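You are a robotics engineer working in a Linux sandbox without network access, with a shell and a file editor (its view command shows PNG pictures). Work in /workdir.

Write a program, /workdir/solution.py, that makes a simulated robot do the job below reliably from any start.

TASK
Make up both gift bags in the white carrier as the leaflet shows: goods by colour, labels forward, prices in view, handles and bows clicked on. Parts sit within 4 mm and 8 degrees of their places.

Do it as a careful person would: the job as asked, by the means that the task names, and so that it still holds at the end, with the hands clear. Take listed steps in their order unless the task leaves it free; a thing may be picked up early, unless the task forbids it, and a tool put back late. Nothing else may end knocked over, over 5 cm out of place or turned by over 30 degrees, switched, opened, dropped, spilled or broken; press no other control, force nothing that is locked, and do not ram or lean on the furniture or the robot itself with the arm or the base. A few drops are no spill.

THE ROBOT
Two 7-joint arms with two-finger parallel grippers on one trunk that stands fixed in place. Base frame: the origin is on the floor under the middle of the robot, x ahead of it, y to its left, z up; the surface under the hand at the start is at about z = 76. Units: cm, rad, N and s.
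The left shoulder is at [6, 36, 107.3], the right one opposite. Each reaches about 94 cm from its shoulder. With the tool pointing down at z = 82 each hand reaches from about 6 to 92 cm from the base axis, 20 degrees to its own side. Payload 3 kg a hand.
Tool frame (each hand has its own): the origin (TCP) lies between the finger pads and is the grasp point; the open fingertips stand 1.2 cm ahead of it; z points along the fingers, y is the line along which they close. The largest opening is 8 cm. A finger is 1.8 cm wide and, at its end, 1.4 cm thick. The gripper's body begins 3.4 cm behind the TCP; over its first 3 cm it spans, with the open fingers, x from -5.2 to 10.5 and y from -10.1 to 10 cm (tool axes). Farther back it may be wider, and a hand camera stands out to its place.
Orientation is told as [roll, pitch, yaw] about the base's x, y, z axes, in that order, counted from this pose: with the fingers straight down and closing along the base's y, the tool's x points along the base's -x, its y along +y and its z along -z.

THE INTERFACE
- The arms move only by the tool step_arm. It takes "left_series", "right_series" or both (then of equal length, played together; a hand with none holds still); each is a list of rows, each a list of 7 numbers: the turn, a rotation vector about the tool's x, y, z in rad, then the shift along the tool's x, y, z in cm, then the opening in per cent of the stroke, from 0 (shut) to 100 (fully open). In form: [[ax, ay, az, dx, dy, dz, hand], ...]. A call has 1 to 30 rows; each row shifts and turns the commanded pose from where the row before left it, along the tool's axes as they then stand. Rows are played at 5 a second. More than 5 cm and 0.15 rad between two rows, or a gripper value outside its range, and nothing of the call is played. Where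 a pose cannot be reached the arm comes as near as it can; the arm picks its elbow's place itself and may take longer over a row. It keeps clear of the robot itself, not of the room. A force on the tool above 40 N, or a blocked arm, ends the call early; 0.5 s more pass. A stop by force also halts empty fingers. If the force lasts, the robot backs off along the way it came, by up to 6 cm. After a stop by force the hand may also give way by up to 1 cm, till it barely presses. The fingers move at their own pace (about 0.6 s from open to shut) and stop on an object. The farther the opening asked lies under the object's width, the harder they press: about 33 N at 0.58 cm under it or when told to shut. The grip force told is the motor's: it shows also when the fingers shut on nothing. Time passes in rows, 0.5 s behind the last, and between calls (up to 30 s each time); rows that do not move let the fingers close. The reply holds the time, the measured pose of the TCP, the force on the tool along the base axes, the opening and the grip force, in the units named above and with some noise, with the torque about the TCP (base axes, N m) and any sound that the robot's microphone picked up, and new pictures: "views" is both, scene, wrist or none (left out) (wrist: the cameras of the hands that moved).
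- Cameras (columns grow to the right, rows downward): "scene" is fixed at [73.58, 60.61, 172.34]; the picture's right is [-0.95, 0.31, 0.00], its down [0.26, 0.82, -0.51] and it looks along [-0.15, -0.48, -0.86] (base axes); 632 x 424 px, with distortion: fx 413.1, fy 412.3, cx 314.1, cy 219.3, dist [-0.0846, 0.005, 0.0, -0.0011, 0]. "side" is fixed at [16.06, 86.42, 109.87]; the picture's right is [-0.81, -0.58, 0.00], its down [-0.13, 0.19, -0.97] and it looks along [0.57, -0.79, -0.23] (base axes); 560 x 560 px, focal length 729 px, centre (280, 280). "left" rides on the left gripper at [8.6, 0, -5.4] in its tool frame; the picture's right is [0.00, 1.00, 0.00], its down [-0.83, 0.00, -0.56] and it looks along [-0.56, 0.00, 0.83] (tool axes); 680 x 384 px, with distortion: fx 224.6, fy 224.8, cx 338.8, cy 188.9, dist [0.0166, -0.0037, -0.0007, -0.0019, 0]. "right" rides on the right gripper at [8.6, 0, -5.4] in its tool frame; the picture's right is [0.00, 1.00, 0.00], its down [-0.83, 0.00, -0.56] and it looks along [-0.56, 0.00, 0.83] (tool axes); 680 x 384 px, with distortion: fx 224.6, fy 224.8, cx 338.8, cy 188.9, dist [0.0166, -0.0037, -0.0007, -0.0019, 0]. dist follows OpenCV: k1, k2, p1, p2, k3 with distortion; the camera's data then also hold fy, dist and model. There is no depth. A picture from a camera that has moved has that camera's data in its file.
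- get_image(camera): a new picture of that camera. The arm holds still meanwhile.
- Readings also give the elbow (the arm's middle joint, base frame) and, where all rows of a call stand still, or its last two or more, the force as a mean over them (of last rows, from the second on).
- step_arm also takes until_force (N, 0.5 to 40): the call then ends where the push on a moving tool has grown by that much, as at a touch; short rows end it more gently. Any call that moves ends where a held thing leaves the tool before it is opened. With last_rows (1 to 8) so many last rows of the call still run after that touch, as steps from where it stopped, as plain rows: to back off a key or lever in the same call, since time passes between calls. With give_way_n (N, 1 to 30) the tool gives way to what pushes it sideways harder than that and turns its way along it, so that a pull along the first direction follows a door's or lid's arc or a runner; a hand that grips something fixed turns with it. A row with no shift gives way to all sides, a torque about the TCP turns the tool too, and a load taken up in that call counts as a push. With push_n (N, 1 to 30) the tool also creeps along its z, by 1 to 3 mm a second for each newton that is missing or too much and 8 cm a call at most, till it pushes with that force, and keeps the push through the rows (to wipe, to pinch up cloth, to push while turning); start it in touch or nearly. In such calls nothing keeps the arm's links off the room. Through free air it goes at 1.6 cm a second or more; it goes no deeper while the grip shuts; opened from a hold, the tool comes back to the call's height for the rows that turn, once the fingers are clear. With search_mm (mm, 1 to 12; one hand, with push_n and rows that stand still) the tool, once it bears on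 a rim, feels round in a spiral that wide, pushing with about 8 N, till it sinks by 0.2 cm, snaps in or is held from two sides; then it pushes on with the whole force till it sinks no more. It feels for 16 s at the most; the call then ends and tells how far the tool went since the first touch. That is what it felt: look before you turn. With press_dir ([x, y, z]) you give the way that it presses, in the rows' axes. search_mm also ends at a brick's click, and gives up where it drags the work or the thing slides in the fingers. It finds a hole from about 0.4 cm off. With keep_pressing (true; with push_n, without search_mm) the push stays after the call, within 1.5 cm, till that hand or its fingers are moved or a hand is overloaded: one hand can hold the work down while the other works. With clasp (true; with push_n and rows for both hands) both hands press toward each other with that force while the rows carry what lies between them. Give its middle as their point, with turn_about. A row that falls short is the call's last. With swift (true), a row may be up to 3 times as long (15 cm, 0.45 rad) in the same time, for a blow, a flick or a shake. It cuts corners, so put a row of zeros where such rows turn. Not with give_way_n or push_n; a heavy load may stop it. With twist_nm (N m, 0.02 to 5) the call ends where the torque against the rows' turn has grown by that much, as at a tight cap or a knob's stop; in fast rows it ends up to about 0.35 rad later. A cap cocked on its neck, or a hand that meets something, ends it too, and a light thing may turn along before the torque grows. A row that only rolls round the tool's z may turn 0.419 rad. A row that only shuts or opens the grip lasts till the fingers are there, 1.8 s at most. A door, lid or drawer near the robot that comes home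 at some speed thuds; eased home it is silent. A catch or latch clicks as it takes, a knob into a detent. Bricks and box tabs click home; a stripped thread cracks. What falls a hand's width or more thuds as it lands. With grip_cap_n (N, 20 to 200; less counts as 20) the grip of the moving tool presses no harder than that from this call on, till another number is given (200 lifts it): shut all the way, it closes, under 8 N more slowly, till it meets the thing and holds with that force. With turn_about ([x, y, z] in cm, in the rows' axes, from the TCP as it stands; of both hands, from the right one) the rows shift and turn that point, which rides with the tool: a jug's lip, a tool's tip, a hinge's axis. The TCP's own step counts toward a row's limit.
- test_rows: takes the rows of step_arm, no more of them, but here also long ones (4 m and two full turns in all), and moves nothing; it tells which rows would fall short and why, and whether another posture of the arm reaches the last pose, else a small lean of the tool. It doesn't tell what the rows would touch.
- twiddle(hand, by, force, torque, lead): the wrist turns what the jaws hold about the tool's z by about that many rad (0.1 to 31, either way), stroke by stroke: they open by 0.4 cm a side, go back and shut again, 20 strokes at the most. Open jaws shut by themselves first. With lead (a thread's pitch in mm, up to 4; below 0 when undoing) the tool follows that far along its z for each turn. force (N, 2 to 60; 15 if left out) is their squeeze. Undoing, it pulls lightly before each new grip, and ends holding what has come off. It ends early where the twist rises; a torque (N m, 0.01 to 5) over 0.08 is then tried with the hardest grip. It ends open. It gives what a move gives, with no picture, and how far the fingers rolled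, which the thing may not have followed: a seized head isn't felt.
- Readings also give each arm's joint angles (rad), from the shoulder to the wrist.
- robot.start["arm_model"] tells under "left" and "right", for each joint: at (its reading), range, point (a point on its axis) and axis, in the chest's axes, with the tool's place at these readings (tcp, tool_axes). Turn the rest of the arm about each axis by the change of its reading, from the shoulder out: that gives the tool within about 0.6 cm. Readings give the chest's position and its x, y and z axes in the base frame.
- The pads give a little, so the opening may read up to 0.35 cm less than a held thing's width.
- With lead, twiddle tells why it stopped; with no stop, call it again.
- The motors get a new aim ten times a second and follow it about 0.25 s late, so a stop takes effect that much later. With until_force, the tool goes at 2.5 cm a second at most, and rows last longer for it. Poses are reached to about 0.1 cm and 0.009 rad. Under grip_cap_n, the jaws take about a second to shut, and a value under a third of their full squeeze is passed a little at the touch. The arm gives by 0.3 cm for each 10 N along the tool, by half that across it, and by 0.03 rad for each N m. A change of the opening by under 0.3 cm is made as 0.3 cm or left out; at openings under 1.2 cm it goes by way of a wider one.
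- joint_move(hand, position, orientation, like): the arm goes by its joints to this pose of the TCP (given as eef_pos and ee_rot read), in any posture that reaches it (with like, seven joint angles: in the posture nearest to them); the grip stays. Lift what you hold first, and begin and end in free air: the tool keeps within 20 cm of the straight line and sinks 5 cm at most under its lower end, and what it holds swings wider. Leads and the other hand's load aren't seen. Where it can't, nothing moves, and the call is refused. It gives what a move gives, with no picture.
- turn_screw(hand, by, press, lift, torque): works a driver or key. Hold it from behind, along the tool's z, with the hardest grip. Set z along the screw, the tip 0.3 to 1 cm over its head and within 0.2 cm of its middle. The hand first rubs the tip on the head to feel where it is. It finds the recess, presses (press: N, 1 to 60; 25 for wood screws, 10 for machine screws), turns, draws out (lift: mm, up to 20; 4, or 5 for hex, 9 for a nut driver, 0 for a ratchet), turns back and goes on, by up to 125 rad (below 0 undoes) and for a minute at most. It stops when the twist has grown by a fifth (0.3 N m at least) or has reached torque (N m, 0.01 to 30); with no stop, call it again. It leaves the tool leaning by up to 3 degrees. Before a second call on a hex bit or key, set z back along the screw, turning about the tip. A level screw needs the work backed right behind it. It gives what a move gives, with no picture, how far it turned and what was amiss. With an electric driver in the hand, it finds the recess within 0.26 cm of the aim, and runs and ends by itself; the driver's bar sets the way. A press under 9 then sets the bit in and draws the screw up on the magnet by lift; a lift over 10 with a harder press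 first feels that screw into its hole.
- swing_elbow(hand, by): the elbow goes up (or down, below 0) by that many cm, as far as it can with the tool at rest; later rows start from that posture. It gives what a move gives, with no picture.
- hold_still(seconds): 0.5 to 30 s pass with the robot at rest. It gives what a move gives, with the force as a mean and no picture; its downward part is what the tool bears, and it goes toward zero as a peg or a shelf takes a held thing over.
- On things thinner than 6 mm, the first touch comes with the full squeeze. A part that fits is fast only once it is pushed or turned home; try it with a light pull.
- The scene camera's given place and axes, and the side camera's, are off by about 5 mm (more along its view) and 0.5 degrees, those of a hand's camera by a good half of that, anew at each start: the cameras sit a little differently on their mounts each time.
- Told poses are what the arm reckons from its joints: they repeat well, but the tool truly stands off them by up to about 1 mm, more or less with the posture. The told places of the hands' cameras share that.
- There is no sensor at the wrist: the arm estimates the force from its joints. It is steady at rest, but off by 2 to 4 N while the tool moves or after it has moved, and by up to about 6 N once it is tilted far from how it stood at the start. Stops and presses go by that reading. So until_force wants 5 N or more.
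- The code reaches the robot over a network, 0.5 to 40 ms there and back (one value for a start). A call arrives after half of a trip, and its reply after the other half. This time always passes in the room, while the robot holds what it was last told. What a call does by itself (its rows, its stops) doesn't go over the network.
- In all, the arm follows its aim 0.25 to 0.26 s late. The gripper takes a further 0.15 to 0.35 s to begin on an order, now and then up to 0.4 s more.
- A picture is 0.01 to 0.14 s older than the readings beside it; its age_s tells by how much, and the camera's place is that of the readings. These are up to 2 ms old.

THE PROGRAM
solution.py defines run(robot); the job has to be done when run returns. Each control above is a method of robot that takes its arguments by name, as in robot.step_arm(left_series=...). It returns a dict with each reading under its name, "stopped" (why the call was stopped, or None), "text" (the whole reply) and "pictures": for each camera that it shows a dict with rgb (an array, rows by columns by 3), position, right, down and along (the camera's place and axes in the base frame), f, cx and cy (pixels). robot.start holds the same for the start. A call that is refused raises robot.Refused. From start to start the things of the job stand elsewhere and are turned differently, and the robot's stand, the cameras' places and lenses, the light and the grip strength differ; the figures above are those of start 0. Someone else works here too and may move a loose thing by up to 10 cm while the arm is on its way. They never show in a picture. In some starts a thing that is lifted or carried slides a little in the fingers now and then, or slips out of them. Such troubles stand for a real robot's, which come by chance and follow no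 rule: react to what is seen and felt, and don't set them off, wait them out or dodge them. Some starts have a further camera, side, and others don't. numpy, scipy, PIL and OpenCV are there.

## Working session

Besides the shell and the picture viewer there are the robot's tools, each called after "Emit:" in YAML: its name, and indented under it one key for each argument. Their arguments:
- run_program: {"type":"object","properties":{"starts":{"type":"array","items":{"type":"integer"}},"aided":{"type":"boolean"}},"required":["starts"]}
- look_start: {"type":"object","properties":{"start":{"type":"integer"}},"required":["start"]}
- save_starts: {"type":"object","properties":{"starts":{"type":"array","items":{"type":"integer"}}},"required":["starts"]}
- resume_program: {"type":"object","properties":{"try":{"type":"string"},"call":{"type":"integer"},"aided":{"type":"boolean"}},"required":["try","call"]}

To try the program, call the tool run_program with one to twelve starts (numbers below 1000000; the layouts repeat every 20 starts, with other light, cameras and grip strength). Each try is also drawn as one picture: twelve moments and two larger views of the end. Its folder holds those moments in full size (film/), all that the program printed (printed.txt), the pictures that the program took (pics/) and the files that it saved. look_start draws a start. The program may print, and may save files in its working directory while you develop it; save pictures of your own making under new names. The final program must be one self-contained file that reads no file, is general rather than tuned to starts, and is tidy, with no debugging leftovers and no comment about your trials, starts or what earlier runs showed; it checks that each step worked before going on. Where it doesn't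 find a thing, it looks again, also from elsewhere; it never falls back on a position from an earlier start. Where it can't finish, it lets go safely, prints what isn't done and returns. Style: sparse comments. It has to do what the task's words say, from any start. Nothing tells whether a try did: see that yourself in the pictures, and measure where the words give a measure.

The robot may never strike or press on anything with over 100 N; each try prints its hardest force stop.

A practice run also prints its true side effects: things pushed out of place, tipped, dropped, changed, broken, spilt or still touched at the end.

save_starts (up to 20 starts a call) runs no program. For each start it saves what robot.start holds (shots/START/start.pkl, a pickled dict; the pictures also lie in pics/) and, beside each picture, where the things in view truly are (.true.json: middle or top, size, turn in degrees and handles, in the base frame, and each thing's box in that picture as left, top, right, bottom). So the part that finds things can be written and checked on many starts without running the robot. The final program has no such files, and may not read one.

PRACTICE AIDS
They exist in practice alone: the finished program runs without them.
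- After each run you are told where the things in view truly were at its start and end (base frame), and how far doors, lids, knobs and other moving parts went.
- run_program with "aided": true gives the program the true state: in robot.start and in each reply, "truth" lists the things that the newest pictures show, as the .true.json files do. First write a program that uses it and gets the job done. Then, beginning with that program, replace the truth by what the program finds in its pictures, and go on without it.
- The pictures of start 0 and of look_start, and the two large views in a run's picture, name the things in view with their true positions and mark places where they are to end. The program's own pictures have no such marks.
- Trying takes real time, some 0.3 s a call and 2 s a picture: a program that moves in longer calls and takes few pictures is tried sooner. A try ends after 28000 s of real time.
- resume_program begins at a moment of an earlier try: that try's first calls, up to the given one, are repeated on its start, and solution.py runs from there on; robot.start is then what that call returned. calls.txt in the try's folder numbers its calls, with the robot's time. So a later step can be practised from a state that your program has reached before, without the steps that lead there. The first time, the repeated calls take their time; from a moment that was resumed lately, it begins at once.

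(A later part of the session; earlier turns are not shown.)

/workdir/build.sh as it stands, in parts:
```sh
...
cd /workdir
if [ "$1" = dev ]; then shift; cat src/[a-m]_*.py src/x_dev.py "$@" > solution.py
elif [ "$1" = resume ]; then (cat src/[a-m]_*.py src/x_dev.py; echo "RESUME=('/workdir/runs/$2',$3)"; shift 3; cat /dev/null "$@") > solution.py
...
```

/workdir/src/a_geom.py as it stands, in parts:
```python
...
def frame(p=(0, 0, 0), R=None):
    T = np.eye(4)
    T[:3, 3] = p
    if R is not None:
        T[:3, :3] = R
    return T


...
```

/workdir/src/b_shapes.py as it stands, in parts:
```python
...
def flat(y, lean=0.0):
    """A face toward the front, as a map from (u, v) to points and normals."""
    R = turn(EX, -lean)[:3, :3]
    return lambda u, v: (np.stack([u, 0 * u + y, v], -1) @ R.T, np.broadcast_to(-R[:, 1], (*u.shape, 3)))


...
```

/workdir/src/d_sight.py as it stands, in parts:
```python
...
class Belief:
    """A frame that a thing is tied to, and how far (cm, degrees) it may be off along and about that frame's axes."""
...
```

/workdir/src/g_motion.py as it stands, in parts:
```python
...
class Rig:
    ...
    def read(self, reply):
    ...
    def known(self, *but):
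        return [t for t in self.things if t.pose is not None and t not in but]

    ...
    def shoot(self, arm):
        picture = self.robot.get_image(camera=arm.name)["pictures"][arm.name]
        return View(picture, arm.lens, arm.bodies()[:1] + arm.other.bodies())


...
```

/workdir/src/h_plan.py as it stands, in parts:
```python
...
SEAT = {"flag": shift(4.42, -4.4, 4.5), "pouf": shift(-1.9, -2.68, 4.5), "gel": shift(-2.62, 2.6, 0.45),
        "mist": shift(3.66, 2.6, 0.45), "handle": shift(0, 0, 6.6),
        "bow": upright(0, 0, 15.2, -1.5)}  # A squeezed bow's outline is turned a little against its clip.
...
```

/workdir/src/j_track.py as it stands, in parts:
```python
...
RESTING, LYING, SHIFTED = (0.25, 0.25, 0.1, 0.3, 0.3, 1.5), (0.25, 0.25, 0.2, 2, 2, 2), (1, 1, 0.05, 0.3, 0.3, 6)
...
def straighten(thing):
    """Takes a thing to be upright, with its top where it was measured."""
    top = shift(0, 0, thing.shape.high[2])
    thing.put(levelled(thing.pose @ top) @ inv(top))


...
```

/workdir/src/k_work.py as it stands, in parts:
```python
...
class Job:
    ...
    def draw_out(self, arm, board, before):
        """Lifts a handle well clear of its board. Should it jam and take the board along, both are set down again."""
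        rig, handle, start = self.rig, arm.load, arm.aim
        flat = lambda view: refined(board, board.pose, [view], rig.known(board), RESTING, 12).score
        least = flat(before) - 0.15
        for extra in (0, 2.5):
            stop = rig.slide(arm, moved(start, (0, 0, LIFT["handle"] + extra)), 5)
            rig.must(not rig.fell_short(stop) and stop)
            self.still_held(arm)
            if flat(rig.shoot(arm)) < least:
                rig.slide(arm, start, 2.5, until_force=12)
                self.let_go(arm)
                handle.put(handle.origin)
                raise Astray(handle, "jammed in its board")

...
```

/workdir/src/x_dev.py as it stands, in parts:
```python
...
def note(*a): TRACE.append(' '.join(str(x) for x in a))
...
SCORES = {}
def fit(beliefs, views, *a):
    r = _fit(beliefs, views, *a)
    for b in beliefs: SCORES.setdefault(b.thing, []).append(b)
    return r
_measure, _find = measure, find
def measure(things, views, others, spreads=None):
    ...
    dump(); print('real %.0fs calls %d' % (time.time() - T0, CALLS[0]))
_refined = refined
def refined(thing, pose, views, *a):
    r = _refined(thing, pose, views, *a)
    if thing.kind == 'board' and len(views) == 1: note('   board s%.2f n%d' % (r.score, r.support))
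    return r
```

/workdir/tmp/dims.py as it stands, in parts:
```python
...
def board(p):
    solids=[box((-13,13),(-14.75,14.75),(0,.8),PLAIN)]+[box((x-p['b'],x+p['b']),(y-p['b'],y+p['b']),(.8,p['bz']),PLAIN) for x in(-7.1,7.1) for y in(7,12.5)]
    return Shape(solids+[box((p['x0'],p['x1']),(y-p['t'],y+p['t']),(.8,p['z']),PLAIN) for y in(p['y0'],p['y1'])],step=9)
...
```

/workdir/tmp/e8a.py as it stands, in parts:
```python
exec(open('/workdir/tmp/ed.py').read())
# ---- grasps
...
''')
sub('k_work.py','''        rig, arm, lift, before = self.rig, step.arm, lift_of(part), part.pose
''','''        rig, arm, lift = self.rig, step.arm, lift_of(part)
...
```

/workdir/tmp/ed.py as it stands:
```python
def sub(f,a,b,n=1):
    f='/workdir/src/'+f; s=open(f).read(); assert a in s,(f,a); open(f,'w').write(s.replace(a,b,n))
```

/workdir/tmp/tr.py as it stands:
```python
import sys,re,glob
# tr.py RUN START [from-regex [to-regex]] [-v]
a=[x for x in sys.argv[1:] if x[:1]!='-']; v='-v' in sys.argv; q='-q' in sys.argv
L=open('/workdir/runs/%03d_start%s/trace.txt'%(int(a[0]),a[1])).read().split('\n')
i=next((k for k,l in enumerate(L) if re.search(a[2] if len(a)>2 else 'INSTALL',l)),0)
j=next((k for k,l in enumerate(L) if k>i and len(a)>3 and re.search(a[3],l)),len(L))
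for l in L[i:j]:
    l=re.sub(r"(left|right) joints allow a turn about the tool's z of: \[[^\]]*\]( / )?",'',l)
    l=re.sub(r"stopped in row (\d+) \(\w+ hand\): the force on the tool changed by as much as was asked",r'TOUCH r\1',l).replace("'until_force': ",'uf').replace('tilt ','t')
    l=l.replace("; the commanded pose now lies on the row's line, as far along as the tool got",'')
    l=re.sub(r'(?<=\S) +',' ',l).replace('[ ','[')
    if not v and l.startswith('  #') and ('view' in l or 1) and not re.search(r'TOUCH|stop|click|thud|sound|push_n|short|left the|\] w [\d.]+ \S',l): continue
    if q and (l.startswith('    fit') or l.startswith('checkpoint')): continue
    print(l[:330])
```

View /workdir/tmp/o.png

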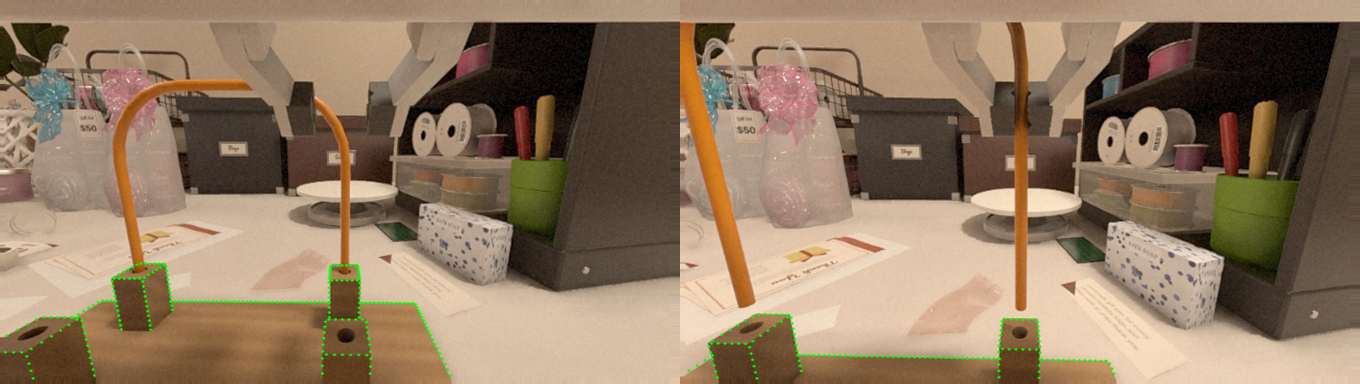

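```bash
cd /workdir && cat > tmp/e.py <<'EOF'
exec(open('tmp/ed.py').read())
sub('k_work.py','''        flat = lambda view: refined(board, board.pose, [view], rig.known(board), RESTING, 12).score
        least = flat(before) - 0.15
        for extra in (0, 2.5):
''','''
        def lying_flat(view):
            belief = Belief(board, frame(board.middle), RESTING)
            fit([belief], [view], rig.known(board), 12)
            return belief

        least = lying_flat(before).score - 0.15
        for extra in (0, 2.5):
''')
sub('k_work.py','''            if flat(rig.shoot(arm)) < least:
''','''            flat = lying_flat(rig.shoot(arm))
            if flat.score < least and flat.support > 60 * flat.score:
''')
s=open('src/x_dev.py').read(); s=s[:s.index('_refined = refined')]
s=s.replace('''    for b in beliefs: SCORES.setdefault(b.thing, []).append(b)
''','''    for b in beliefs: SCORES.setdefault(b.thing, []).append(b)
    if b.thing.kind == 'board' and len(views) == 1: note('   board s%.2f n%d' % (b.score, b.support))
''')
open('src/x_dev.py','w').write(s)
EOF
python tmp/e.py
cat src/g_motion.py; python tmp/tr.py 045 225 "ORANGE POUF" "PURPLE HANDLE" -q | cut -c1-170 | head -60
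```

```text
# ---------------------------------------------------------------- moving the arms

class Trouble(Exception):
    """A step did not go as meant."""


class Arm:
    def __init__(self, name):
        self.name, self.side, self.lens = name, 1 if name == "left" else -1, Lens()
        self.home = upright(40, 44 * self.side, 112, 0) @ DOWN
        self.opening = 8.0
        self.aim = self.pose = self.joints = self.width = self.squeeze = self.force = self.other = None
        self.load = self.grip = self.grasp = None

    def disown(self):
        if self.load.holder is self:
            self.load.squash(1)
            self.load.holder = None
        self.load = None

    def bodies(self):
        return [(fingers(round(self.width, 1)), self.pose), (PALM, self.pose)]


def links(hand, q):
    """Tool frames, and the centres of balls that fill the arm behind the hand."""
    T, points, axes = chain(hand, q)
    elbow, wrist, across = points[:, 3], points[:, 5], axes[:, 5]
    balls = [wrist + t * (elbow - wrist) + s * 6 * (1 - t) * across for t in (0, 0.2, 0.4) for s in (-1, 0, 1)]
    balls += [wrist + t * (elbow - wrist) for t in (0.6, 0.8, 1)] + [(wrist + T[:, :3, 3] - 20.7 * T[:, :3, 2]) / 2]
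    return T, np.stack(balls, 1)


def bulk_of(hand, q):
    """Centres of balls that fill a whole arm, down to its foot."""
    shoulder, elbow = chain(hand, q[None])[1][0, [0, 3]]
    foot = shoulder + (2, -2 * np.sign(shoulder[1]), -32)
    return np.vstack([links(hand, q[None])[1][0], np.linspace(shoulder, elbow, 5)[1:-1], np.linspace(foot, foot + 32 * EZ, 6)])


def strain(q):
    """How awkward postures are: near a joint's end, or with the forearm rolled far."""
    near = np.clip(0.5 - np.minimum(q - JOINT_LOW, JOINT_HIGH - q), 0, None)
    return 10 * (near ** 2).sum(-1) + 0.25 * q[..., 4] ** 2 + 0.3 * q[..., 2] ** 2


class Space:
    """All that one arm has to keep clear of, as points."""
    BALL = 6.5

    def __init__(self, things, arm, other=None):
        """The other arm is given as its tool frame, posture and opening."""
        self.arm, clouds = arm, [apply(t.pose, t.shape.skin) for t in things]
        self.balls = None
        if other:
            clouds += [apply(other[0], shape.skin) for shape in (PALM, fingers(round(other[2], 1)))]
            self.balls = bulk_of(arm.other.name, other[1])
        self.points = np.vstack(clouds)
        self.tree = cKDTree(self.points)

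    def near(self, T, shape):
        return self.points[self.tree.query_ball_point(apply(T, shape.middle), shape.radius + 2, return_sorted=False)]

    def room(self, T, shape):
        """The clearance of a body, up to 3 cm."""
        room = min(shape.clearance(T, self.near(T, shape)), apply(T, shape.corners)[:, 2].min() - TABLE)
        if self.balls is not None:
            room = min(room, shape.clearance(T, self.balls, self.BALL + 4) - self.BALL - 1)
        return room

    def least(self, shape, frames, need):
        """What a body has to spare, beyond the clearance needed, at the tightest of these frames; else zero."""
        spare = np.inf
        for T in frames:
            spare = min(spare, self.room(T, shape) - need)
            if spare <= 0:
                return 0
        return spare

    def ball_room(self, balls):
        room = np.minimum(self.tree.query(balls, distance_upper_bound=self.BALL + 5)[0], balls[..., 2] - TABLE)
        if self.balls is not None:
            room = np.minimum(room, np.linalg.norm(balls[..., None, :] - self.balls, axis=-1).min(-1) - self.BALL - 2)
        return room - self.BALL

    def arm_room(self, q):
        return self.ball_room(links(self.arm.name, q)[1]).min(1)

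    def hand_room(self, T, opening, load=None, sag=0):
        """The clearance of the hand and its load (shape, grip), also if that should slide down by the sag."""
        room = min(self.room(T, PALM), self.room(T, fingers(round(opening, 1))))
        if load:
            room = min(room, self.room(T @ load[1], load[0]))
        if load and sag > 1:
            room = min(room, self.room(shift(0, 0, -sag) @ T @ load[1], load[0]) + 1)
        return room


def pace(frames):
    """The running count of rows that a chain of frames needs."""
    far = np.linalg.norm(np.diff(frames[:, :3, 3], axis=0), axis=1) / 4.0
    wide = np.linalg.norm(rotvec(frames[:-1, :3, :3].transpose(0, 2, 1) @ frames[1:, :3, :3]), axis=1) / 0.125
    return np.r_[0, np.cumsum(np.maximum(far, wide) + 1e-6)]


def eased(rows):
    """Fractions of the way for a move of so many rows, with a gentle start and end."""
    steps = np.ones(int(rows) + 2)
    steps[[0, -1]] = 0.5
    return np.cumsum(steps) / steps.sum()


def between(A, B, fractions):
    turning = rotvec(inv(A) @ B)
    return [frame(A[:3, 3] + f * (B[:3, 3] - A[:3, 3]), A[:3, :3] @ spin(f * turning)) for f in fractions]


def route(arm, goal, posture, space, brink):
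    """Tool frames to the goal along straight legs in joint space that touch nothing, or None."""
    load, opening = arm.load and (arm.load.shape, arm.grip), max(arm.opening, arm.width)
    ends, stances = np.array([arm.aim, goal]), np.array([arm.joints, posture])
    rooms = np.minimum([space.hand_room(T, opening, load) for T in ends], space.arm_room(stances))
    if rooms[1] < -0.3:
        return None
    rooms = np.minimum(rooms, [space.hand_room(T, opening, load) for T in chain(arm.name, stances)[0]])

    def free(q, margin, sag):
        """Whether the postures of a leg keep the margin; less is asked on the first and last bit of the whole way."""
        frames = chain(arm.name, q)[0]
        places, corners = frames[:, None, :3, 3], frames[[0, -1], :3, 3]
        along = np.linalg.norm(corners - ends[:, :3, 3], axis=1) + np.linalg.norm(places - corners, axis=2)
        need = (np.minimum(rooms, margin / 2) - 0.15 + margin / 10 * along).min(1).clip(None, margin)
        sags = np.linalg.norm((places - ends[:, :3, 3])[..., :2], axis=2).min(1).clip(0, sag)
        return (space.arm_room(q) >= need).all() and all(
            space.hand_room(frames[i], opening, load, sags[i]) >= need[i] for i in np.argsort(np.arange(len(q)) % 4))

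    def leg(a, b, margin, sag):
        fine = np.linspace(0, 1, 40)
        rows = pace(chain(arm.name, a + fine[:, None] * (b - a))[0])
        along = lambda fractions: a + np.interp(fractions * rows[-1], rows, fine)[:, None] * (b - a)
        if free(along(np.linspace(0, 1, int(2 * rows[-1]) + 3)), margin, sag):
            return list(chain(arm.name, along(eased(rows[-1] * 2 / margin)))[0])

    def search(lifts, *spare):
        """The shortest way by postures near the two ends; a load is kept over the table where that can be done."""
        stops = [postures(arm.name, [arm.home])[0][0]]
        for T, q in zip(ends, stances):
            frames = np.array([moved(T, by) for by in (*lifts, -9 * T[:3, 2], -5 * T[:3, 2])])
            stops += list(solve_arm(arm.name, frames, np.tile(q, (len(frames), 1)), 15)[0])
        stops, legs = np.array([*stances, *(q for q in stops if free(q[None], *spare))]), {}
        lengths = np.linalg.norm((stops[:, None] - stops) * (2.5, 2.5, 1, 2, 0.7, 1, 0.7), axis=2) + 0.05
        lengths += bool(load) * np.clip(brink + 4 - chain(arm.name, stops)[0][:, 0, 3], 0, 5)
        for _ in range(400):
            before, way = dijkstra(lengths, indices=0, return_predecessors=True)[1], [1]
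            while way[0] > 0:
                way.insert(0, before[way[0]])
            if way[0] < 0:
                break
            pairs = list(zip(way, way[1:]))
            for i, j in pairs[:1] + pairs[:0:-1]:
                legs[i, j] = legs.get((i, j)) or leg(stops[i], stops[j], *spare)
                if not legs[i, j]:
                    lengths[i, j] = lengths[j, i] = np.inf
                    break
            else:
                return [T for pair in pairs for T in legs[pair]][:-1] + [goal]

    usual = [(0, 0, 6), (0, 0, 14), (-10, 0, 5), (-12, 0, 14), (-22, 8 * arm.side, 22), (0, 0, 19), (0, 0, 24)]
    wider = usual + list(itertools.product((-12, -5, 0), (-8, 0, 8), (3, 10)))
    tries = [(usual, 2.0, 3)] + [(wider, 1.2, 3)] * bool(load) + [(wider, 1.2, 0)]
    return next(filter(None, (search(*terms) for terms in tries)), None)


class Rig:
    """The two arms, their cameras, and the things known to be about them."""
    SHORT = "the pose was not reached"

    def __init__(self, robot):
        self.robot, self.things, self.fences, self.overview, self.clicks = robot, [], [], [], 0
        self.brink = 0.0
        self.left, self.right = self.arms = [Arm(h) for h in HANDS]
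        self.left.other, self.right.other = self.right, self.left
        self.read(robot.start)
        for arm in self.arms:
            arm.aim = arm.pose

    def read(self, reply):
        self.reply = reply
        self.clicks += sum(line.count("click") + line.count("snap") for line in reply["text"].splitlines() if "heard" in line)
        for arm in self.arms:
            R = Rotation.from_euler("xyz", reply[arm.name + "_ee_rot"]).as_matrix() @ DOWN[:3, :3]
            arm.pose, arm.joints = frame(reply[arm.name + "_eef_pos"], R), np.array(reply[arm.name + "_joint angles"])
            arm.width, arm.squeeze = reply[arm.name + "_grip_width"], reply[arm.name + "_grasp_force"]
            arm.force = np.array(reply[arm.name + "_ft_force"])
            if arm.load:
                arm.load.pose = arm.pose @ arm.grip

    def call(self, control, **arguments):
        try:
            self.read(getattr(self.robot, control)(**{k: v for k, v in arguments.items() if v is not None}))
        except self.robot.Refused as refusal:
            raise Trouble(f"the robot refused a move: {refusal}") from None

    def known(self, *but):
        return [t for t in self.things if t.pose is not None and t not in but]

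    def space(self, arm, *but, alone=False, also=()):
        other = None if alone else (arm.other.pose, arm.other.joints, arm.other.width)
        return Space([*self.known(arm.load, *but), *self.fences, *also], arm, other)

    @contextmanager
    def wary(self, solids, pose=np.eye(4)):
        """Keeps the arms out of a space in which anything may stand."""
        self.fences.append(Thing("unknown", None, pose, Shape(solids, step=2.5)))
        try:
            yield
        finally:
            self.fences.pop()

    def play(self, arm, path, still=0, **options):
        """Leads the tool through these frames; returns why it stopped early, or None."""
        frames = [arm.aim]
        for T in path:
            count = int(np.divide(apart(frames[-1], T), (4.8, 8.3)).max()) + 1
            frames += between(frames[-1], T, np.arange(1, count + 1) / count)
        frames += frames[-1:] * still
        rows = [[*rotvec(D), *D[:3, 3], arm.opening / 0.08] for D in (inv(A) @ B for A, B in zip(frames, frames[1:]))]
        for i in range(0, len(rows), 30):
            self.call("step_arm", **{arm.name + "_series": np.array(rows[i:i + 30]).tolist()}, **options)
            arm.aim = frames[min(i + 30, len(rows))]
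            far, wide = apart(arm.pose, arm.aim)
            if self.reply["stopped"] or far > 1.5 or wide > 5:
                arm.aim = arm.pose
                return self.reply["stopped"] or self.SHORT
        return None

    def slide(self, arm, goal, speed=10.0, **options):
        """A straight move at so many cm a second."""
        far, wide = apart(arm.aim, goal)
        return self.play(arm, between(arm.aim, goal, eased(max(5 * far / speed, wide / 6))), **options)

    def creep(self, arm, goal, speed=4.0, **options):
        """A straight move that makes up for how far the tool now stands from its aim."""
        return self.slide(arm, goal @ inv(arm.pose) @ arm.aim, speed, **options)

    def fell_short(self, stop):
        """Whether a move ended for want of reach, and not at a touch."""
        return bool(stop) and "reach" in stop

    def must(self, stop):
        if stop:
            raise Trouble(stop)

    def reach(self, arm, goal, posture=None, still=2):
        """Moves round all that is known, if there is a way; tells whether there was."""
        if np.less(apart(arm.aim, goal), (0.01, 0.1)).all():
            return True
        if np.less(apart(arm.aim, goal), (0.6, 3)).all():
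            return not self.slide(arm, goal, 3)
        if posture is None:
            posture = next((q[0] for q, ok in (postures(arm.name, [goal], m) for m in (0.08, 0.02)) if ok[0]), None)
        for again in (False, True):
            path = posture is not None and route(arm, goal, posture, self.space(arm), self.brink)
            if not path:
                return False
            stop = self.play(arm, path, still)
            if not stop or again or not self.fell_short(stop):
                break
            with suppress(Trouble):
                self.call("swing_elbow", hand=arm.name, by=20)
        self.must(not self.fell_short(stop) and stop)
        return not stop

    def park(self, arm):
        if not self.reach(arm, arm.home, still=0):
            return False
        easy = postures(arm.name, [arm.home])[0][0]
        for share in (1, 0.5, 1):
            if np.abs(arm.joints - easy).max() > 0.7 and not arm.load:
                like = arm.joints + share * (easy - arm.joints)
                with suppress(Trouble):
                    self.call("joint_move", hand=arm.name, position=arm.home[:3, 3].tolist(), orientation=[0, 0, 0],
                              like=like.tolist())
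                    arm.aim = arm.pose
        return True

    def clear(self, arm):
        """Sends the other hand home; this one goes first if it is in the way."""
        return self.park(arm.other) or self.park(arm) and self.park(arm.other)

    def withdraw(self):
        """Sends the empty hands home, in whichever order works."""
        for arm in self.arms * 2:
            if not arm.load:
                self.park(arm)

    def set_jaws(self, arm, opening, **options):
        arm.opening = float(np.clip(opening, 0, 8))
        return self.play(arm, [], 2, **options)

    def shoot(self, arm):
        picture = self.robot.get_image(camera=arm.name)["pictures"][arm.name]
        return View(picture, arm.lens, arm.bodies()[:1] + arm.other.bodies())


def facing(eye, target, roll=0.0, raised=0.0):
    """The tool frame whose camera looks from the eye to the target, seen so many degrees clear of the fingers."""
    along = unit(np.subtract(target, eye))
    right = unit(np.cross(EZ, along))
    return frame(eye, np.array([right, np.cross(along, right), along]).T) @ turn(EZ, roll) @ turn(EX, -raised) @ inv(CAMERA)
ORANGE POUF INSTALL
 orange pouf fetch left seat c3.7 w3.8 [0.00 0.00 7.00|180.0 0.0 180.0]
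 orange pouf seat
  #132 262.3 l 10 {uf6} [66.35 -13.08 88.35] F [0.3 -0.1 -0.5] w 3.89 TOUCH r8
   height -0.07
 orange pouf verify
 = orange pouf [0.35 -0.01 0.03|0.4 -2.9 4.1] True real 431s
FLAG INSTALL
 flag fetch left seat c1.6 w4.2 [0.00 0.00 7.40|180.0 15.0 -90.0]
 flag seat
  #158 312.8 l 10 {uf6} [64.48 -1.54 88.8 ] F [-0.9 -1.3 1.2] w 4.2 TOUCH r7
   height 0.11
 flag verify
 = flag [-0.02 0.18 0.06|1.7 -0.0 1.8] True real 493s
PURPLE POUF INSTALL
 purple pouf fetch right seat c1.2 w3.8 [0.00 0.00 6.60|180.0 0.0 0.0]
 purple pouf seat
  #183 353.9 r 10 {uf6} [66.43 4.78 88.02] F [-1.4 -0.4 -0.4] w 3.96 TOUCH r8
   height -0.08
 purple pouf verify
 = purple pouf [0.07 0.17 0.03|0.3 -0.1 -1.2] True real 536s
PURPLE GEL INSTALL
 purple gel fetch right seat c1.1 w3.6 [0.00 0.00 15.25|-180.0 0.0 -120.0]
 purple gel seat
  #209 411.4 r 10 {uf6} [71.48 5.52 92.69] F [-1.1 -1.6 -0.3] w 3.58 TOUCH r6
   height -0.01
 purple gel verify
 = purple gel [0.41 0.04 -0.06|0.5 -1.2 -1.0] True real 601s
ORANGE GEL INSTALL
 orange gel fetch right seat c0.8 w3.6 [0.00 0.00 15.25|180.0 0.0 45.0]
 orange gel seat
  #239 479.1 r 10 {uf6} [71.5 -12.15 92.66] F [-0.1 -1. -2.4] w 3.62 TOUCH r8
   height -0.02
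 orange gel verify
 = orange gel [0.43 -0.17 -0.04|-0.7 -1.9 -4.8] True real 675s
PURPLE MIST INSTALL
 purple mist inspect
    find purple mist False s0.45 unfaced err [-0.02 0.04 0.03] yaw -15.7 t0.2/0
 purple mist fetch right seat c0.7 w3.1 [0.00 0.00 16.90|-180.0 0.0 -135.0]
 purple mist seat
  #278 581.6 r 10 {uf6} [71.57 -0.85 94.31] F [0. -0.8 -2.2] w 3.24 TOUCH r8
   height 0.01
 purple mist verify
 = purple mist [0.41 -0.24 0.00|-0.8 -1.9 -0.3] True real 781s
ORANGE MIST INSTALL
 orange mist fetch right seat c0.6 w3.1 [0.00 0.00 16.90|180.0 0.0 0.0]
 orange mist seat
  #306 639.2 r 10 {uf6} [71.74 -18.41 94.35] F [-0.9 -0.8 -2.7] w 3.14 TOUCH r7
   height 0.10
 orange mist verify
 = orange mist [-0.23 0.82 0.06|3.1 0.2 1.7] True real 842s
```

```bash
cd /workdir && ls runs/041_start225; cat runs/041_start225/printed.txt; grep -n -i -B6 -A6 "force" runs/041_start225/calls.txt | grep -v until | head -5; head -3 runs/041_start225/calls.txt; grep -n "stop" runs/041_start225/calls.txt | head
```

```text
calls.txt
film.png
printed.txt
solution.py
the orange gel is not where it was
Both bags are made up.
1 1.0 s step_arm
2 2.1 s step_arm
3 4.3 s step_arm
```

View /workdir/runs/041_start225/film.png

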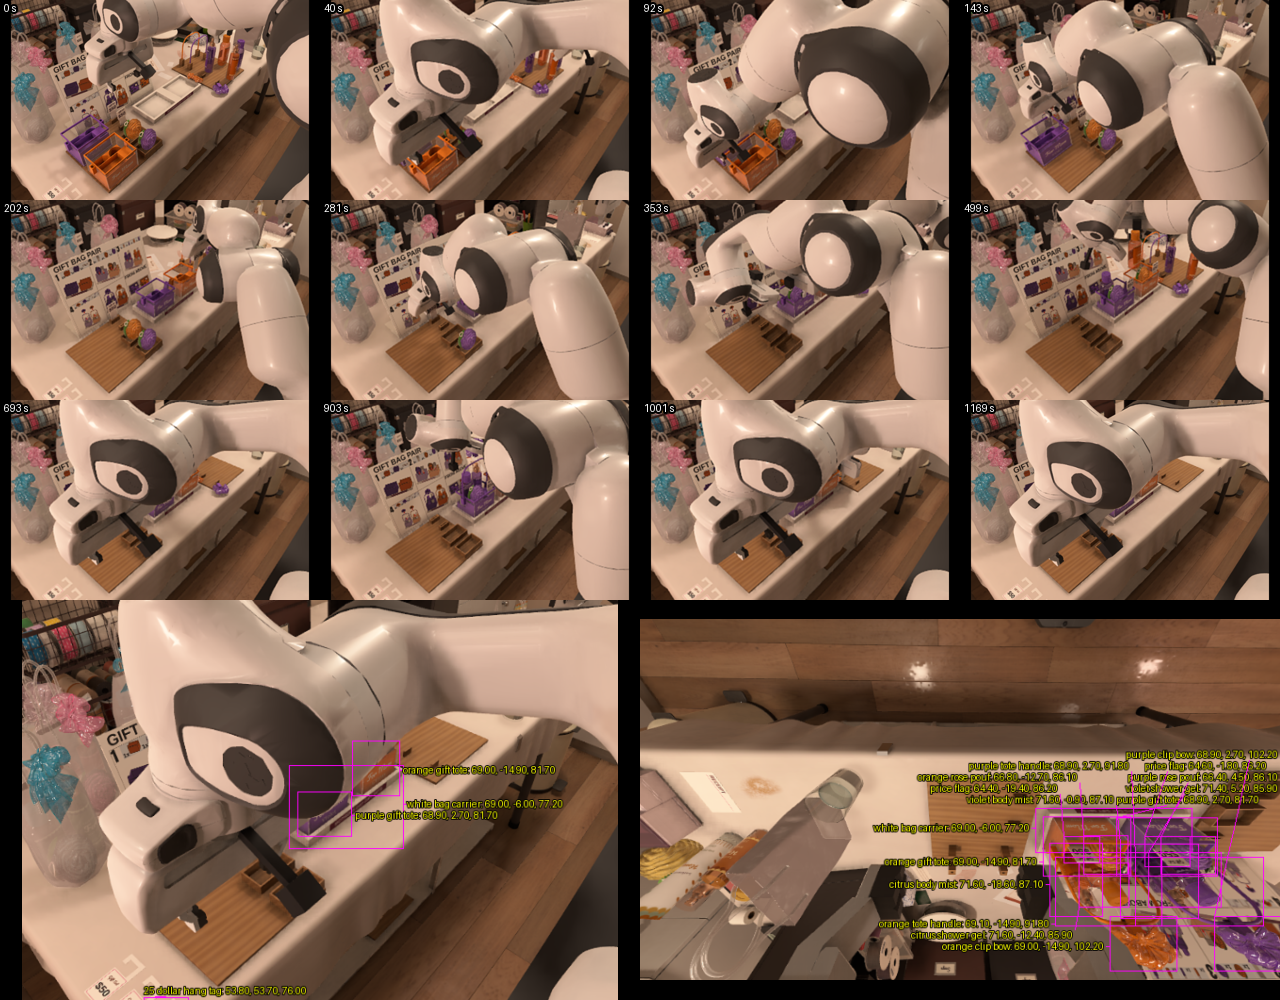

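```bash
cd /workdir && python - <<'EOF'
A=[l.split() for l in open('runs/041_start225/calls.txt')]; B=[l.split() for l in open('runs/045_start225/calls.txt')]
f=lambda L,a,b:' '.join('%s%s'%(l[1],'' if l[3]=='step_arm' else l[3][0].upper()) for l in L[a:b])
for a in range(180,300,20): print(a,f(A,a,a+20)); print('   ',f(B,a,a+20))
EOF
python tmp/tr.py 045 225 "ORANGE GEL" "PURPLE MIST" -v | cut -c1-170 | head -60
```

```text
180 348.7 350.0 352.1 353.2 355.1 355.1G 355.2G 360.1 365.5 365.5G 366.4 368.6 370.5 372.0 373.3 379.3 379.3G 383.2 383.2G 390.2
    350.5 351.8 353.9 355.2 356.9 356.9G 357.0G 362.2 367.6 367.7G 368.8 371.0 372.7 374.5 375.8 381.7 381.7G 385.6 385.6G 392.7
200 396.4 396.4G 397.8 399.2 400.7 402.2 404.1 408.1 410.3 411.6 413.5 413.5G 413.5G 421.1 426.5 428.8J 435.3 436.1 436.1G 437.0
    398.2 398.2G 399.9 401.1 402.6 403.9 405.9 409.6 411.4 412.7 414.6 414.7G 414.7G 422.6 426.9 429.4J 436.0 436.7 436.8G 437.9
220 441.8 444.5 444.5G 451.0 451.0G 454.9 454.9G 460.0 460.0G 466.7 466.7G 472.7 472.7G 473.9 476.0 477.7 479.6 480.9 482.0 487.8
    440.0 441.8 443.6 444.9 446.2 451.8 451.8G 456.3 456.3G 463.2 465.7 465.7G 467.4 468.3 469.9 471.2 473.1 477.0 479.1 480.4
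240 487.8G 492.3 492.3G 499.1 499.1G 500.6 501.5 503.1 504.4 506.3 510.0 512.1 513.4 515.1 515.1G 515.2G 519.4 525.2J 528.2 528.2G
    482.1 482.2G 482.2G 487.2 490.3 490.3G 497.0 497.0G 502.9 502.9G 508.9 508.9G 515.6 518.1 518.2G 528.6 531.8 531.8G 533.0 534.9
260 534.3 534.3G 540.0 540.0G 545.9 545.9G 552.7 555.2 555.2G 559.0 565.9 569.6 569.6G 570.8 572.9 574.6 576.5 577.8 585.7 588.6
    536.6 537.9 539.2 546.5 548.8 548.8G 552.8 552.8G 560.8 566.8 566.8G 569.6 570.6 572.1 573.6 575.5 579.5 581.6 582.9 584.8
280 588.6G 592.5 592.5G 596.1 596.1G 601.6 603.6 603.6G 607.3 607.4G 611.1 611.1G 612.5 613.4 615.0 616.3 618.2 622.1 624.0 625.3
    584.8G 584.9G 593.9 595.6 597.7J 603.0 603.0G 604.2 606.3 608.1 609.9 611.2 612.4 615.7 615.7G 620.2 620.2G 626.3 626.3G 627.6
ORANGE GEL INSTALL
checkpoint 213
 orange gel fetch right seat c0.8 w3.6 [0.00 0.00 15.25|180.0 0.0 45.0]
  #214 422.6 l 30 [52.76 40.64 100.23] F [-1.2 -1. -1.1] w 7.99 
  #215 426.9 l 19 [39.71 43.85 112.19] F [0.1 -1.3 -0.1] w 7.99 
  #216 429.4 l joint_move {'hand': 'left'} [40.02 43.98 111.96] F [-0.3 -0.8 -0.8] w 7.99 
  #217 436.0 r 30 [65.86 -47.94 97.65] F [-0.5 0.1 -0.6] w 5.78 
  #218 436.7 r 1 [65.86 -47.94 97.67] F [-0.6 0.1 -0.5] w 5.78 
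  #219 view 58 r
    fit [58] orange gel s0.34 n55 d [0.04 -0.05 -0.01|-0.1 -0.1 -0.0] err [-0.01 0.13 -0.11] yaw 3.8 t1.1/0 
  #220 437.9 r 3 [65.93 -47.9 96.45] F [0.4 -1. 0.7] w 5.78 
  #221 440.0 r 8 {uf7} [65.94 -47.82 93.33] F [0.3 -2.6 0.2] w 5.78 
  #222 441.8 r 6 {uf6} [65.98 -47.73 92.03] F [-2. -0.8 -1. ] w 5.78 
  #223 443.6 r 2 [65.99 -47.74 92.03] F [-1.9 -1.1 -0.9] w 3.62 
  #224 444.9 r 4 [65.93 -47.8 94.5 ] F [-1.1 -1.7 -5.1] w 3.62 
 orange gel seat
  #225 446.2 l 2 [39.99 43.98 111.99] F [0. -1.5 -0.1] w 7.99 
  #226 451.8 r 24 [71.48 -12.24 104.56] F [-0.5 -2. -1.4] w 3.62 
  #227 view 59 r
  #228 456.3 l 19 [59.43 -7.01 97.39] F [0.1 -1.2 0.6] w 7.99 
  #229 view 60 l
  #230 463.2 l 30 [60.43 26.79 111.7 ] F [0.7 -0.3 -1. ] w 7.99 
  #231 465.7 l 9 [70.59 4.8 103.18] F [1. -2. 0.5] w 7.99 
  #232 view 61 l
    fit [59, 60, 61] orange gel s0.57/0.57/0.57 n356 d [0.20 -0.05 0.05|-0.6 -1.6 -4.2] err [-0.08 -0.1 -0.04] yaw -0.8 t1.5/1 
    fit [59, 60, 61] orange tote s0.59/0.58/0.59 n878 d [0.06 0.03 0.01|-0.2 -0.0 -0.0] err [-0.07 0.02 -0.01] yaw 0.3 t0.2/0 
  #233 467.4 r 2 [71.48 -12.13 104.69] F [-1.1 -1.9 -4.6] w 3.62 
  #234 468.3 r 2 {uf6} [71.5 -12.2 104.73] F [-0.4 -2.5 -3.6] w 3.62 
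  #235 469.9 r 5 {uf6} [71.48 -12.17 102.9 ] F [0.5 -0.3 -3.6] w 3.62 
  #236 471.2 r 4 {uf6} [71.52 -12.16 102.07] F [-0.7 -2. -2.5] w 3.62 
  #237 473.1 r 7 {uf6} [71.53 -12.2 100.93] F [0.7 -1.1 -3.5] w 3.62 
  #238 477.0 r 17 {uf6} [71.47 -12.13 93.38] F [0.3 -1.4 -2.8] w 3.62 
  #239 479.1 r 10 {uf6} [71.5 -12.15 92.66] F [-0.1 -1. -2.4] w 3.62 TOUCH r8
   height -0.02
  #240 480.4 r 2 [71.51 -12.15 92.67] F [-0.3 -0.8 0.1] w 5.83 
  #241 482.1 r 6 [71.42 -12.24 98.71] F [-0.6 -2.3 -2.4] w 5.83 
 orange gel verify
  #242 view 62 l
  #243 view 63 r
    fit [62, 63] orange gel s0.58/0.55/0.58 n137 d [0.10 0.04 -0.01|-0.8 -2.0 -4.6] err [-0.15 -0.32 -0.05] yaw -5.2 t2.1/0 
    fit [62, 63] orange tote s0.61/0.59/0.61 n501 d [-0.06 0.10 0.02|-0.1 -0.1 0.4] err [0.02 -0.02 0.01] yaw -0.3 t0.1/0 
 = orange gel [0.43 -0.17 -0.04|-0.7 -1.9 -4.8] True real 675s
```

```bash
cd /workdir && cat tmp/ends2.py; ls tmp/endtxt; for f in tmp/endtxt/*.txt; do python tmp/ends2.py $f; done | cut -c1-200 | head -90; python tmp/tr.py 045 225 "ORANGE POUF" "FLAG" -v | grep "fit\|TOUCH" | cut -c1-170
```

```text
import sys,numpy as np
W=dict(gel=(2.6,2.62),mist=(2.6,-3.66),pouf=(-2.6,1.9),flag=(-4.4,-4.42),handle=(0,0),bow=(0,0))
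def rel(a,b):
    t=np.radians(a[2]+90); R=np.array([[np.cos(t),np.sin(t)],[-np.sin(t),np.cos(t)]]); return R@(b[:2]-a[:2]),(b[2]-a[2]+90)%180-90
for line in open(sys.argv[1]):
    h,p,o=line.split('|'); s,*c=h.split(); c=np.array(c,float); out=[]
    for n,g,y in(('p',p,8.8),('o',o,-8.8)):
        A=np.array(g.split(),float).reshape(-1,3); e,a=rel(c,A[0]); out.append((np.linalg.norm(e-(0,y)),abs(a),n+' tote'))
        for (k,w),b in zip(W.items(),A[1:]):
            e,a=rel(A[0],b); out.append((np.linalg.norm(e-w),abs(a),n+' '+k))
    out.sort(reverse=True); print(s,' '.join('%s %.2f'%(x[2],x[0]) for x in out[:3]),'| max yaw',max(x[1] for x in out))
027.txt
035.txt
041.txt
172 o flag 0.22 o gel 0.16 p tote 0.14 | max yaw 2.0
173 o flag 0.20 p gel 0.19 p mist 0.14 | max yaw 3.0
174 o flag 0.30 p tote 0.22 o tote 0.21 | max yaw 3.0
175 p flag 0.28 o flag 0.28 p mist 0.20 | max yaw 3.0
176 o pouf 0.51 o flag 0.30 p gel 0.22 | max yaw 6.0
177 o mist 0.21 p gel 0.21 p flag 0.20 | max yaw 3.0
178 o pouf 0.30 o mist 0.20 p tote 0.14 | max yaw 3.0
179 p flag 0.22 p mist 0.17 o gel 0.16 | max yaw 4.0
180 p flag 0.24 o pouf 0.24 p mist 0.18 | max yaw 2.0
181 o flag 0.30 p flag 0.23 p tote 0.14 | max yaw 4.0
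182 o flag 0.30 p flag 0.23 p gel 0.20 | max yaw 2.0
183 p gel 0.25 o flag 0.19 o mist 0.15 | max yaw 3.0
200 p flag 0.24 p gel 0.20 p mist 0.18 | max yaw 4.0
201 o flag 0.30 p gel 0.21 o gel 0.21 | max yaw 3.0
202 p flag 0.23 o flag 0.20 o gel 0.18 | max yaw 2.0
203 p flag 0.28 o flag 0.25 p mist 0.23 | max yaw 3.0
204 o flag 0.27 p mist 0.15 p flag 0.15 | max yaw 5.0
205 o flag 0.30 p flag 0.20 o pouf 0.14 | max yaw 5.0
206 o flag 0.20 p gel 0.18 o tote 0.14 | max yaw 3.0
207 p flag 0.34 p gel 0.25 o flag 0.24 | max yaw 4.0
208 o gel 0.21 o pouf 0.14 p pouf 0.14 | max yaw 2.0
209 p flag 0.28 o flag 0.23 o mist 0.17 | max yaw 2.0
210 o flag 0.20 o tote 0.14 p flag 0.12 | max yaw 2.0
238 o mist 0.20 o flag 0.20 o pouf 0.20 | max yaw 3.0
259 p flag 0.30 o pouf 0.27 o flag 0.23 | max yaw 3.0
223 p flag 0.29 o flag 0.29 p tote 0.14 | max yaw 3.0
224 o flag 0.20 o mist 0.20 p gel 0.19 | max yaw 3.0
225 o pouf 0.50 o flag 0.22 p gel 0.16 | max yaw 5.0
226 o pouf 0.30 o gel 0.23 o flag 0.23 | max yaw 2.0
227 p pouf 0.30 p flag 0.24 o flag 0.24 | max yaw 3.0
228 p pouf 0.22 o gel 0.21 o flag 0.20 | max yaw 2.0
229 p flag 0.39 o mist 0.20 o flag 0.20 | max yaw 3.0
230 o flag 0.34 p gel 0.28 p flag 0.22 | max yaw 2.0
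232 p pouf 0.25 o flag 0.22 o tote 0.14 | max yaw 3.0
    fit [34] orange pouf s0.55 n26 d [0.16 -0.01 0.01|-0.0 -0.0 -0.0] err [-0.13 -0.11 -0.1 ] yaw -0.2 t0.3/0 
    fit [35, 36, 37] orange pouf s0.79/0.80/0.79 n144 d [-0.05 -0.15 -0.07|-0.8 -0.2 -0.3] err [-0.13 -0.02 -0.2 ] yaw -1.1 t1.0/0 
    fit [35, 36, 37] orange tote s0.49/0.51/0.49 n905 d [0.04 0.07 0.05|-0.1 -0.0 0.1] err [-0.02 0.01 -0.05] yaw 0.4 t0.1/0 
  #132 262.3 l 10 {uf6} [66.35 -13.08 88.35] F [0.3 -0.1 -0.5] w 3.89 TOUCH r8
    fit [38, 39] orange pouf s0.68/0.76/0.71/0.71 n58 d [0.01 -0.08 0.12|-0.0 -2.8 4.0] err [-0.22 -0.06 -0.04] yaw 3.5 t2.8/0 
    fit [38, 39] orange tote s0.59/0.60/0.59 n664 d [-0.06 -0.06 0.02|-0.2 0.1 -0.0] err [-0.08 0.08 -0.03] yaw 0.3 t0.2/0 
```

```bash
cd /workdir && cat src/i_look.py; python - <<'EOF'
A=[l.split() for l in open('runs/041_start225/calls.txt')]; B=[l.split() for l in open('runs/045_start225/calls.txt')]
f=lambda L,a,b:' '.join('%.1f%s'%(float(l[1])-float(p[1]),'') if l[3]=='step_arm' else l[3][0].upper() for p,l in zip(L[a-1:b],L[a:b]))
for a in range(105,165,30): print(a,f(A,a,a+30)); print('   ',f(B,a,a+30))
EOF
```

```text
# ---------------------------------------------------------------- choosing where to look from

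# Eye, target and roll of the left camera's first round of the table; the right one's is its mirror image.
ROUND = [((44, 52, 105), (72, 32, 78), 0), ((62, 46, 113), (70, 36, 76), 0), ((37, 26, 100), (75, 28, 81), 0),
         ((66, 22, 114), (72, 29, 76), 30), ((46, 4, 104), (72, 26, 79), 0), ((62, 8, 112), (71, 8, 76), 0),
         ((43, 16, 103), (70, -6, 78), 0), ((56, 34, 116), (70, 14, 78), -50)]


@lru_cache(None)
def stations(distance):
    """Tool frames round a target at the origin, and the directions of their cameras from it."""
    frames, toward = [], []
    for azimuth, elevation in itertools.product(range(0, 360, 15), (8, 22, 36, 52, 70)):
        way = (turn(EZ, azimuth) @ turn(EY, -elevation))[:3, 0]
        for scale, roll, raised in itertools.product((1, 1.35, 1.8), (0, 180), (0, 18)):
            frames.append(facing(way * distance * scale, (0, 0, 0), roll, raised))
            toward.append(way * scale)
    return np.array(frames), np.array(toward)


def viewpoints(rig, arm, points, subjects, wish, distance, space):
    """Free tool frames and postures from which the camera sees the points; the wish rates directions to the eye."""
    frames, ways = stations(distance)
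    cost = wish(unit(ways)) + 2 * (np.linalg.norm(ways, axis=1) - 1)
    frames = shift(*points.mean(0)) @ frames
    wrists = frames[:, :3, 3] - 20.7 * frames[:, :3, 2]
    room = np.minimum(space.ball_room(wrists), space.ball_room((wrists + 2 * frames[:, :3, 3]) / 3) + 3)
    cost[(np.linalg.norm(wrists - SHOULDER[arm.name], axis=1) > 79) | (frames[:, 2, 2] > 0.2) | (room < 2)] = np.inf
    index = np.argsort(cost)[:min(300, np.isfinite(cost).sum())]
    if not len(index):
        return []
    q, ok = postures(arm.name, frames[index], 0.1)
    cost = cost[index] + strain(q) + 0.12 * np.linalg.norm(q - arm.joints, axis=1)
    cost[~ok | (space.arm_room(q) < 2)] = np.inf
    bodies = [(t.shape, t.pose) for t in rig.known(*subjects)] + arm.other.bodies()
    found = []
    for i in np.argsort(cost)[:np.isfinite(cost).sum()]:
        T = frames[index[i]]
        if len(found) > 2 and cost[i] >= found[2][0]:
            break
        room = space.hand_room(T, 8)
        if room > 1.7:
            eye = T @ CAMERA
            local, hidden = apply(inv(eye), points), np.zeros(len(points), bool)
            for shape, pose in (*bodies, (fingers(8), T)):
                hidden |= shape.hides(pose, eye[:3, 3], points, 0.2)
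            hidden |= (np.abs(local[:, :2]) > local[:, 2:] * (1.4, 0.75)).any(1)
            if hidden.mean() < 0.7:
                found = sorted(found + [(cost[i] + 5 * hidden.mean() + 3 - room, T, q[i])], key=lambda f: f[0])
    return [f[1:] for f in found[:3]]


def glances(rig, arm, points, subjects, count, distance=17, wish=None, taken=(), also=()):
    """Pictures of the points from places that differ from each other and from those of the views taken."""
    views, space = [], rig.space(arm, also=also)
    arm.opening = 8.0
    for _ in range(count):
        used = [unit(v.pose[:3, 3] - points.mean(0)) for v in (*taken, *views)]
        rate = lambda ways: (wish(ways) if wish else 0) + sum((4 * np.clip(ways @ u, 0, 1) ** 2 for u in used), 0 * ways[:, 0])
        if any(rig.reach(arm, *spot) for spot in viewpoints(rig, arm, points, subjects, rate, distance, space)):
            views.append(rig.shoot(arm))
    return views


def from_aside(ways):
    return 3 * ways[:, 2] ** 2


def from_above(ways):
    return 6 * (ways[:, 2] - 0.7) ** 2


def dots(thing, low=-np.inf, high=np.inf):
    """A few points spread over a thing, between two heights of its own."""
    skin = thing.shape.skin
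    skin = skin[(skin[:, 2] >= low) & (skin[:, 2] <= high)]
    return apply(thing.pose, skin[::max(1, len(skin) // 40)])


def clutter(leaflet):
    """The crowded ends of the table, which the leaflet stands among."""
    zones = [((86, 100), (-24, 20), (0, 33)), ((79, 88), (-28, -19), (0, 12)), ((78, 92), (5, 30), (0, 32)),
             ((70, 80), (7, 22), (0, 9)), ((-40, -21), (3, 20), (0, 32))]
    return Thing("clutter", None, leaflet.pose, Shape([box(*zone) for zone in zones], step=2.5))


def circuit(rig, lift=0):
    """A round of pictures, taken from above and in front of anything that may stand on the table."""
    views, arms = [], [arm for arm in rig.arms if not arm.load]
    if rig.known():
        rig.withdraw()
    for arm in arms:
        if arm.pose[0, 3] > 42:
            rig.must(rig.slide(arm, moved(arm.aim, (0, 0, max(0, 113 - arm.aim[2, 3]))), 20))
    with rig.wary([box((49, 110), (-80, 70), (TABLE, 97.5)), box((78, 110), (-80, 70), (TABLE, 109))]):
        rig.park(arms[-1])
        for arm in arms:
            mirror, arm.opening = np.array([1, arm.side, 1]), 8.0
            for eye, target, roll in ROUND:
                if rig.reach(arm, facing(np.add(eye, (0, 2 * lift, lift)) * mirror, target * mirror, roll * arm.side)):
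                    views.append(rig.shoot(arm))
            rig.park(arm)
    return views


def take_stock(rig):
    """Calibrates the cameras and finds the things of the job, the plainest first, with a second round if one is missed."""
    wanted = [Thing(kind) for kind in ("leaflet", "carrier", "flag", "flag")]
    wanted += [Thing(kind, colour) for kind in ("tote", "mist", "gel", "pouf", "handle", "bow") for colour in COLOURS]
    rig.things, rig.overview = wanted, circuit(rig)
    calibrate(rig.arms, rig.overview)
    for lift, margin in ((0, 0.17), (0, 0.16), (0, 0.08), (0, 0), (3, 0)):
        missed = [t for t in wanted if t.pose is None]
        if missed and lift:
            rig.overview += circuit(rig, lift)
        for thing in missed:
            find(thing, rig.overview, rig.known(), margin)
    for kind, held, slots in (("tray", "flag", FLAG_SLOTS), ("board", "handle", HANDLE_SLOTS)):
        rig.things.append(find_stand(kind, [t for t in rig.known() if t.kind == held], slots, rig.overview, rig.known()))
    survey_table(rig)


def survey_table(rig):
    """Notes the table's front edge, and its crowded ends."""
    rig.fences = [clutter(t) for t in rig.known() if t.kind == "leaflet"]
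    xs = np.arange(42.0, 70)
    level = np.isfinite(ground(rig, np.array([(x, y, TABLE) for x in xs for y in range(-20, 21, 2)]))).reshape(len(xs), -1)
    rig.brink = xs[np.argmax(level.mean(1) > 0.5)]
105 1.3 2.0 1.3 1.7 G G 5.1 4.4 G 1.1 2.2 1.7 1.3 1.5 4.8 G 4.4 G 4.8 G 1.2 0.9 2.0 1.5 1.9 1.1 2.1 1.4 1.7 G
    1.1 1.9 1.1 1.9 G G 5.5 4.4 G 1.1 2.0 1.9 1.8 1.5 4.8 G 4.5 G 4.9 G 1.4 0.9 1.9 1.5 1.7 1.4 2.2 1.3 1.9 G
135 G 2.9 4.4 G 1.1 1.9 2.0 1.8 1.5 4.3 G 4.8 G 7.7 1.9 G 1.3 0.9 1.9 1.3 2.0 1.3 2.0 1.4 1.9 G G 4.7 3.9 G
    G 3.9 4.4 G 1.1 2.2 1.9 1.8 1.5 4.3 G 5.7 G 7.9 1.9 G 1.4 1.0 1.7 1.5 1.9 1.2 1.9 1.2 1.7 G G 5.2 3.9 G
```

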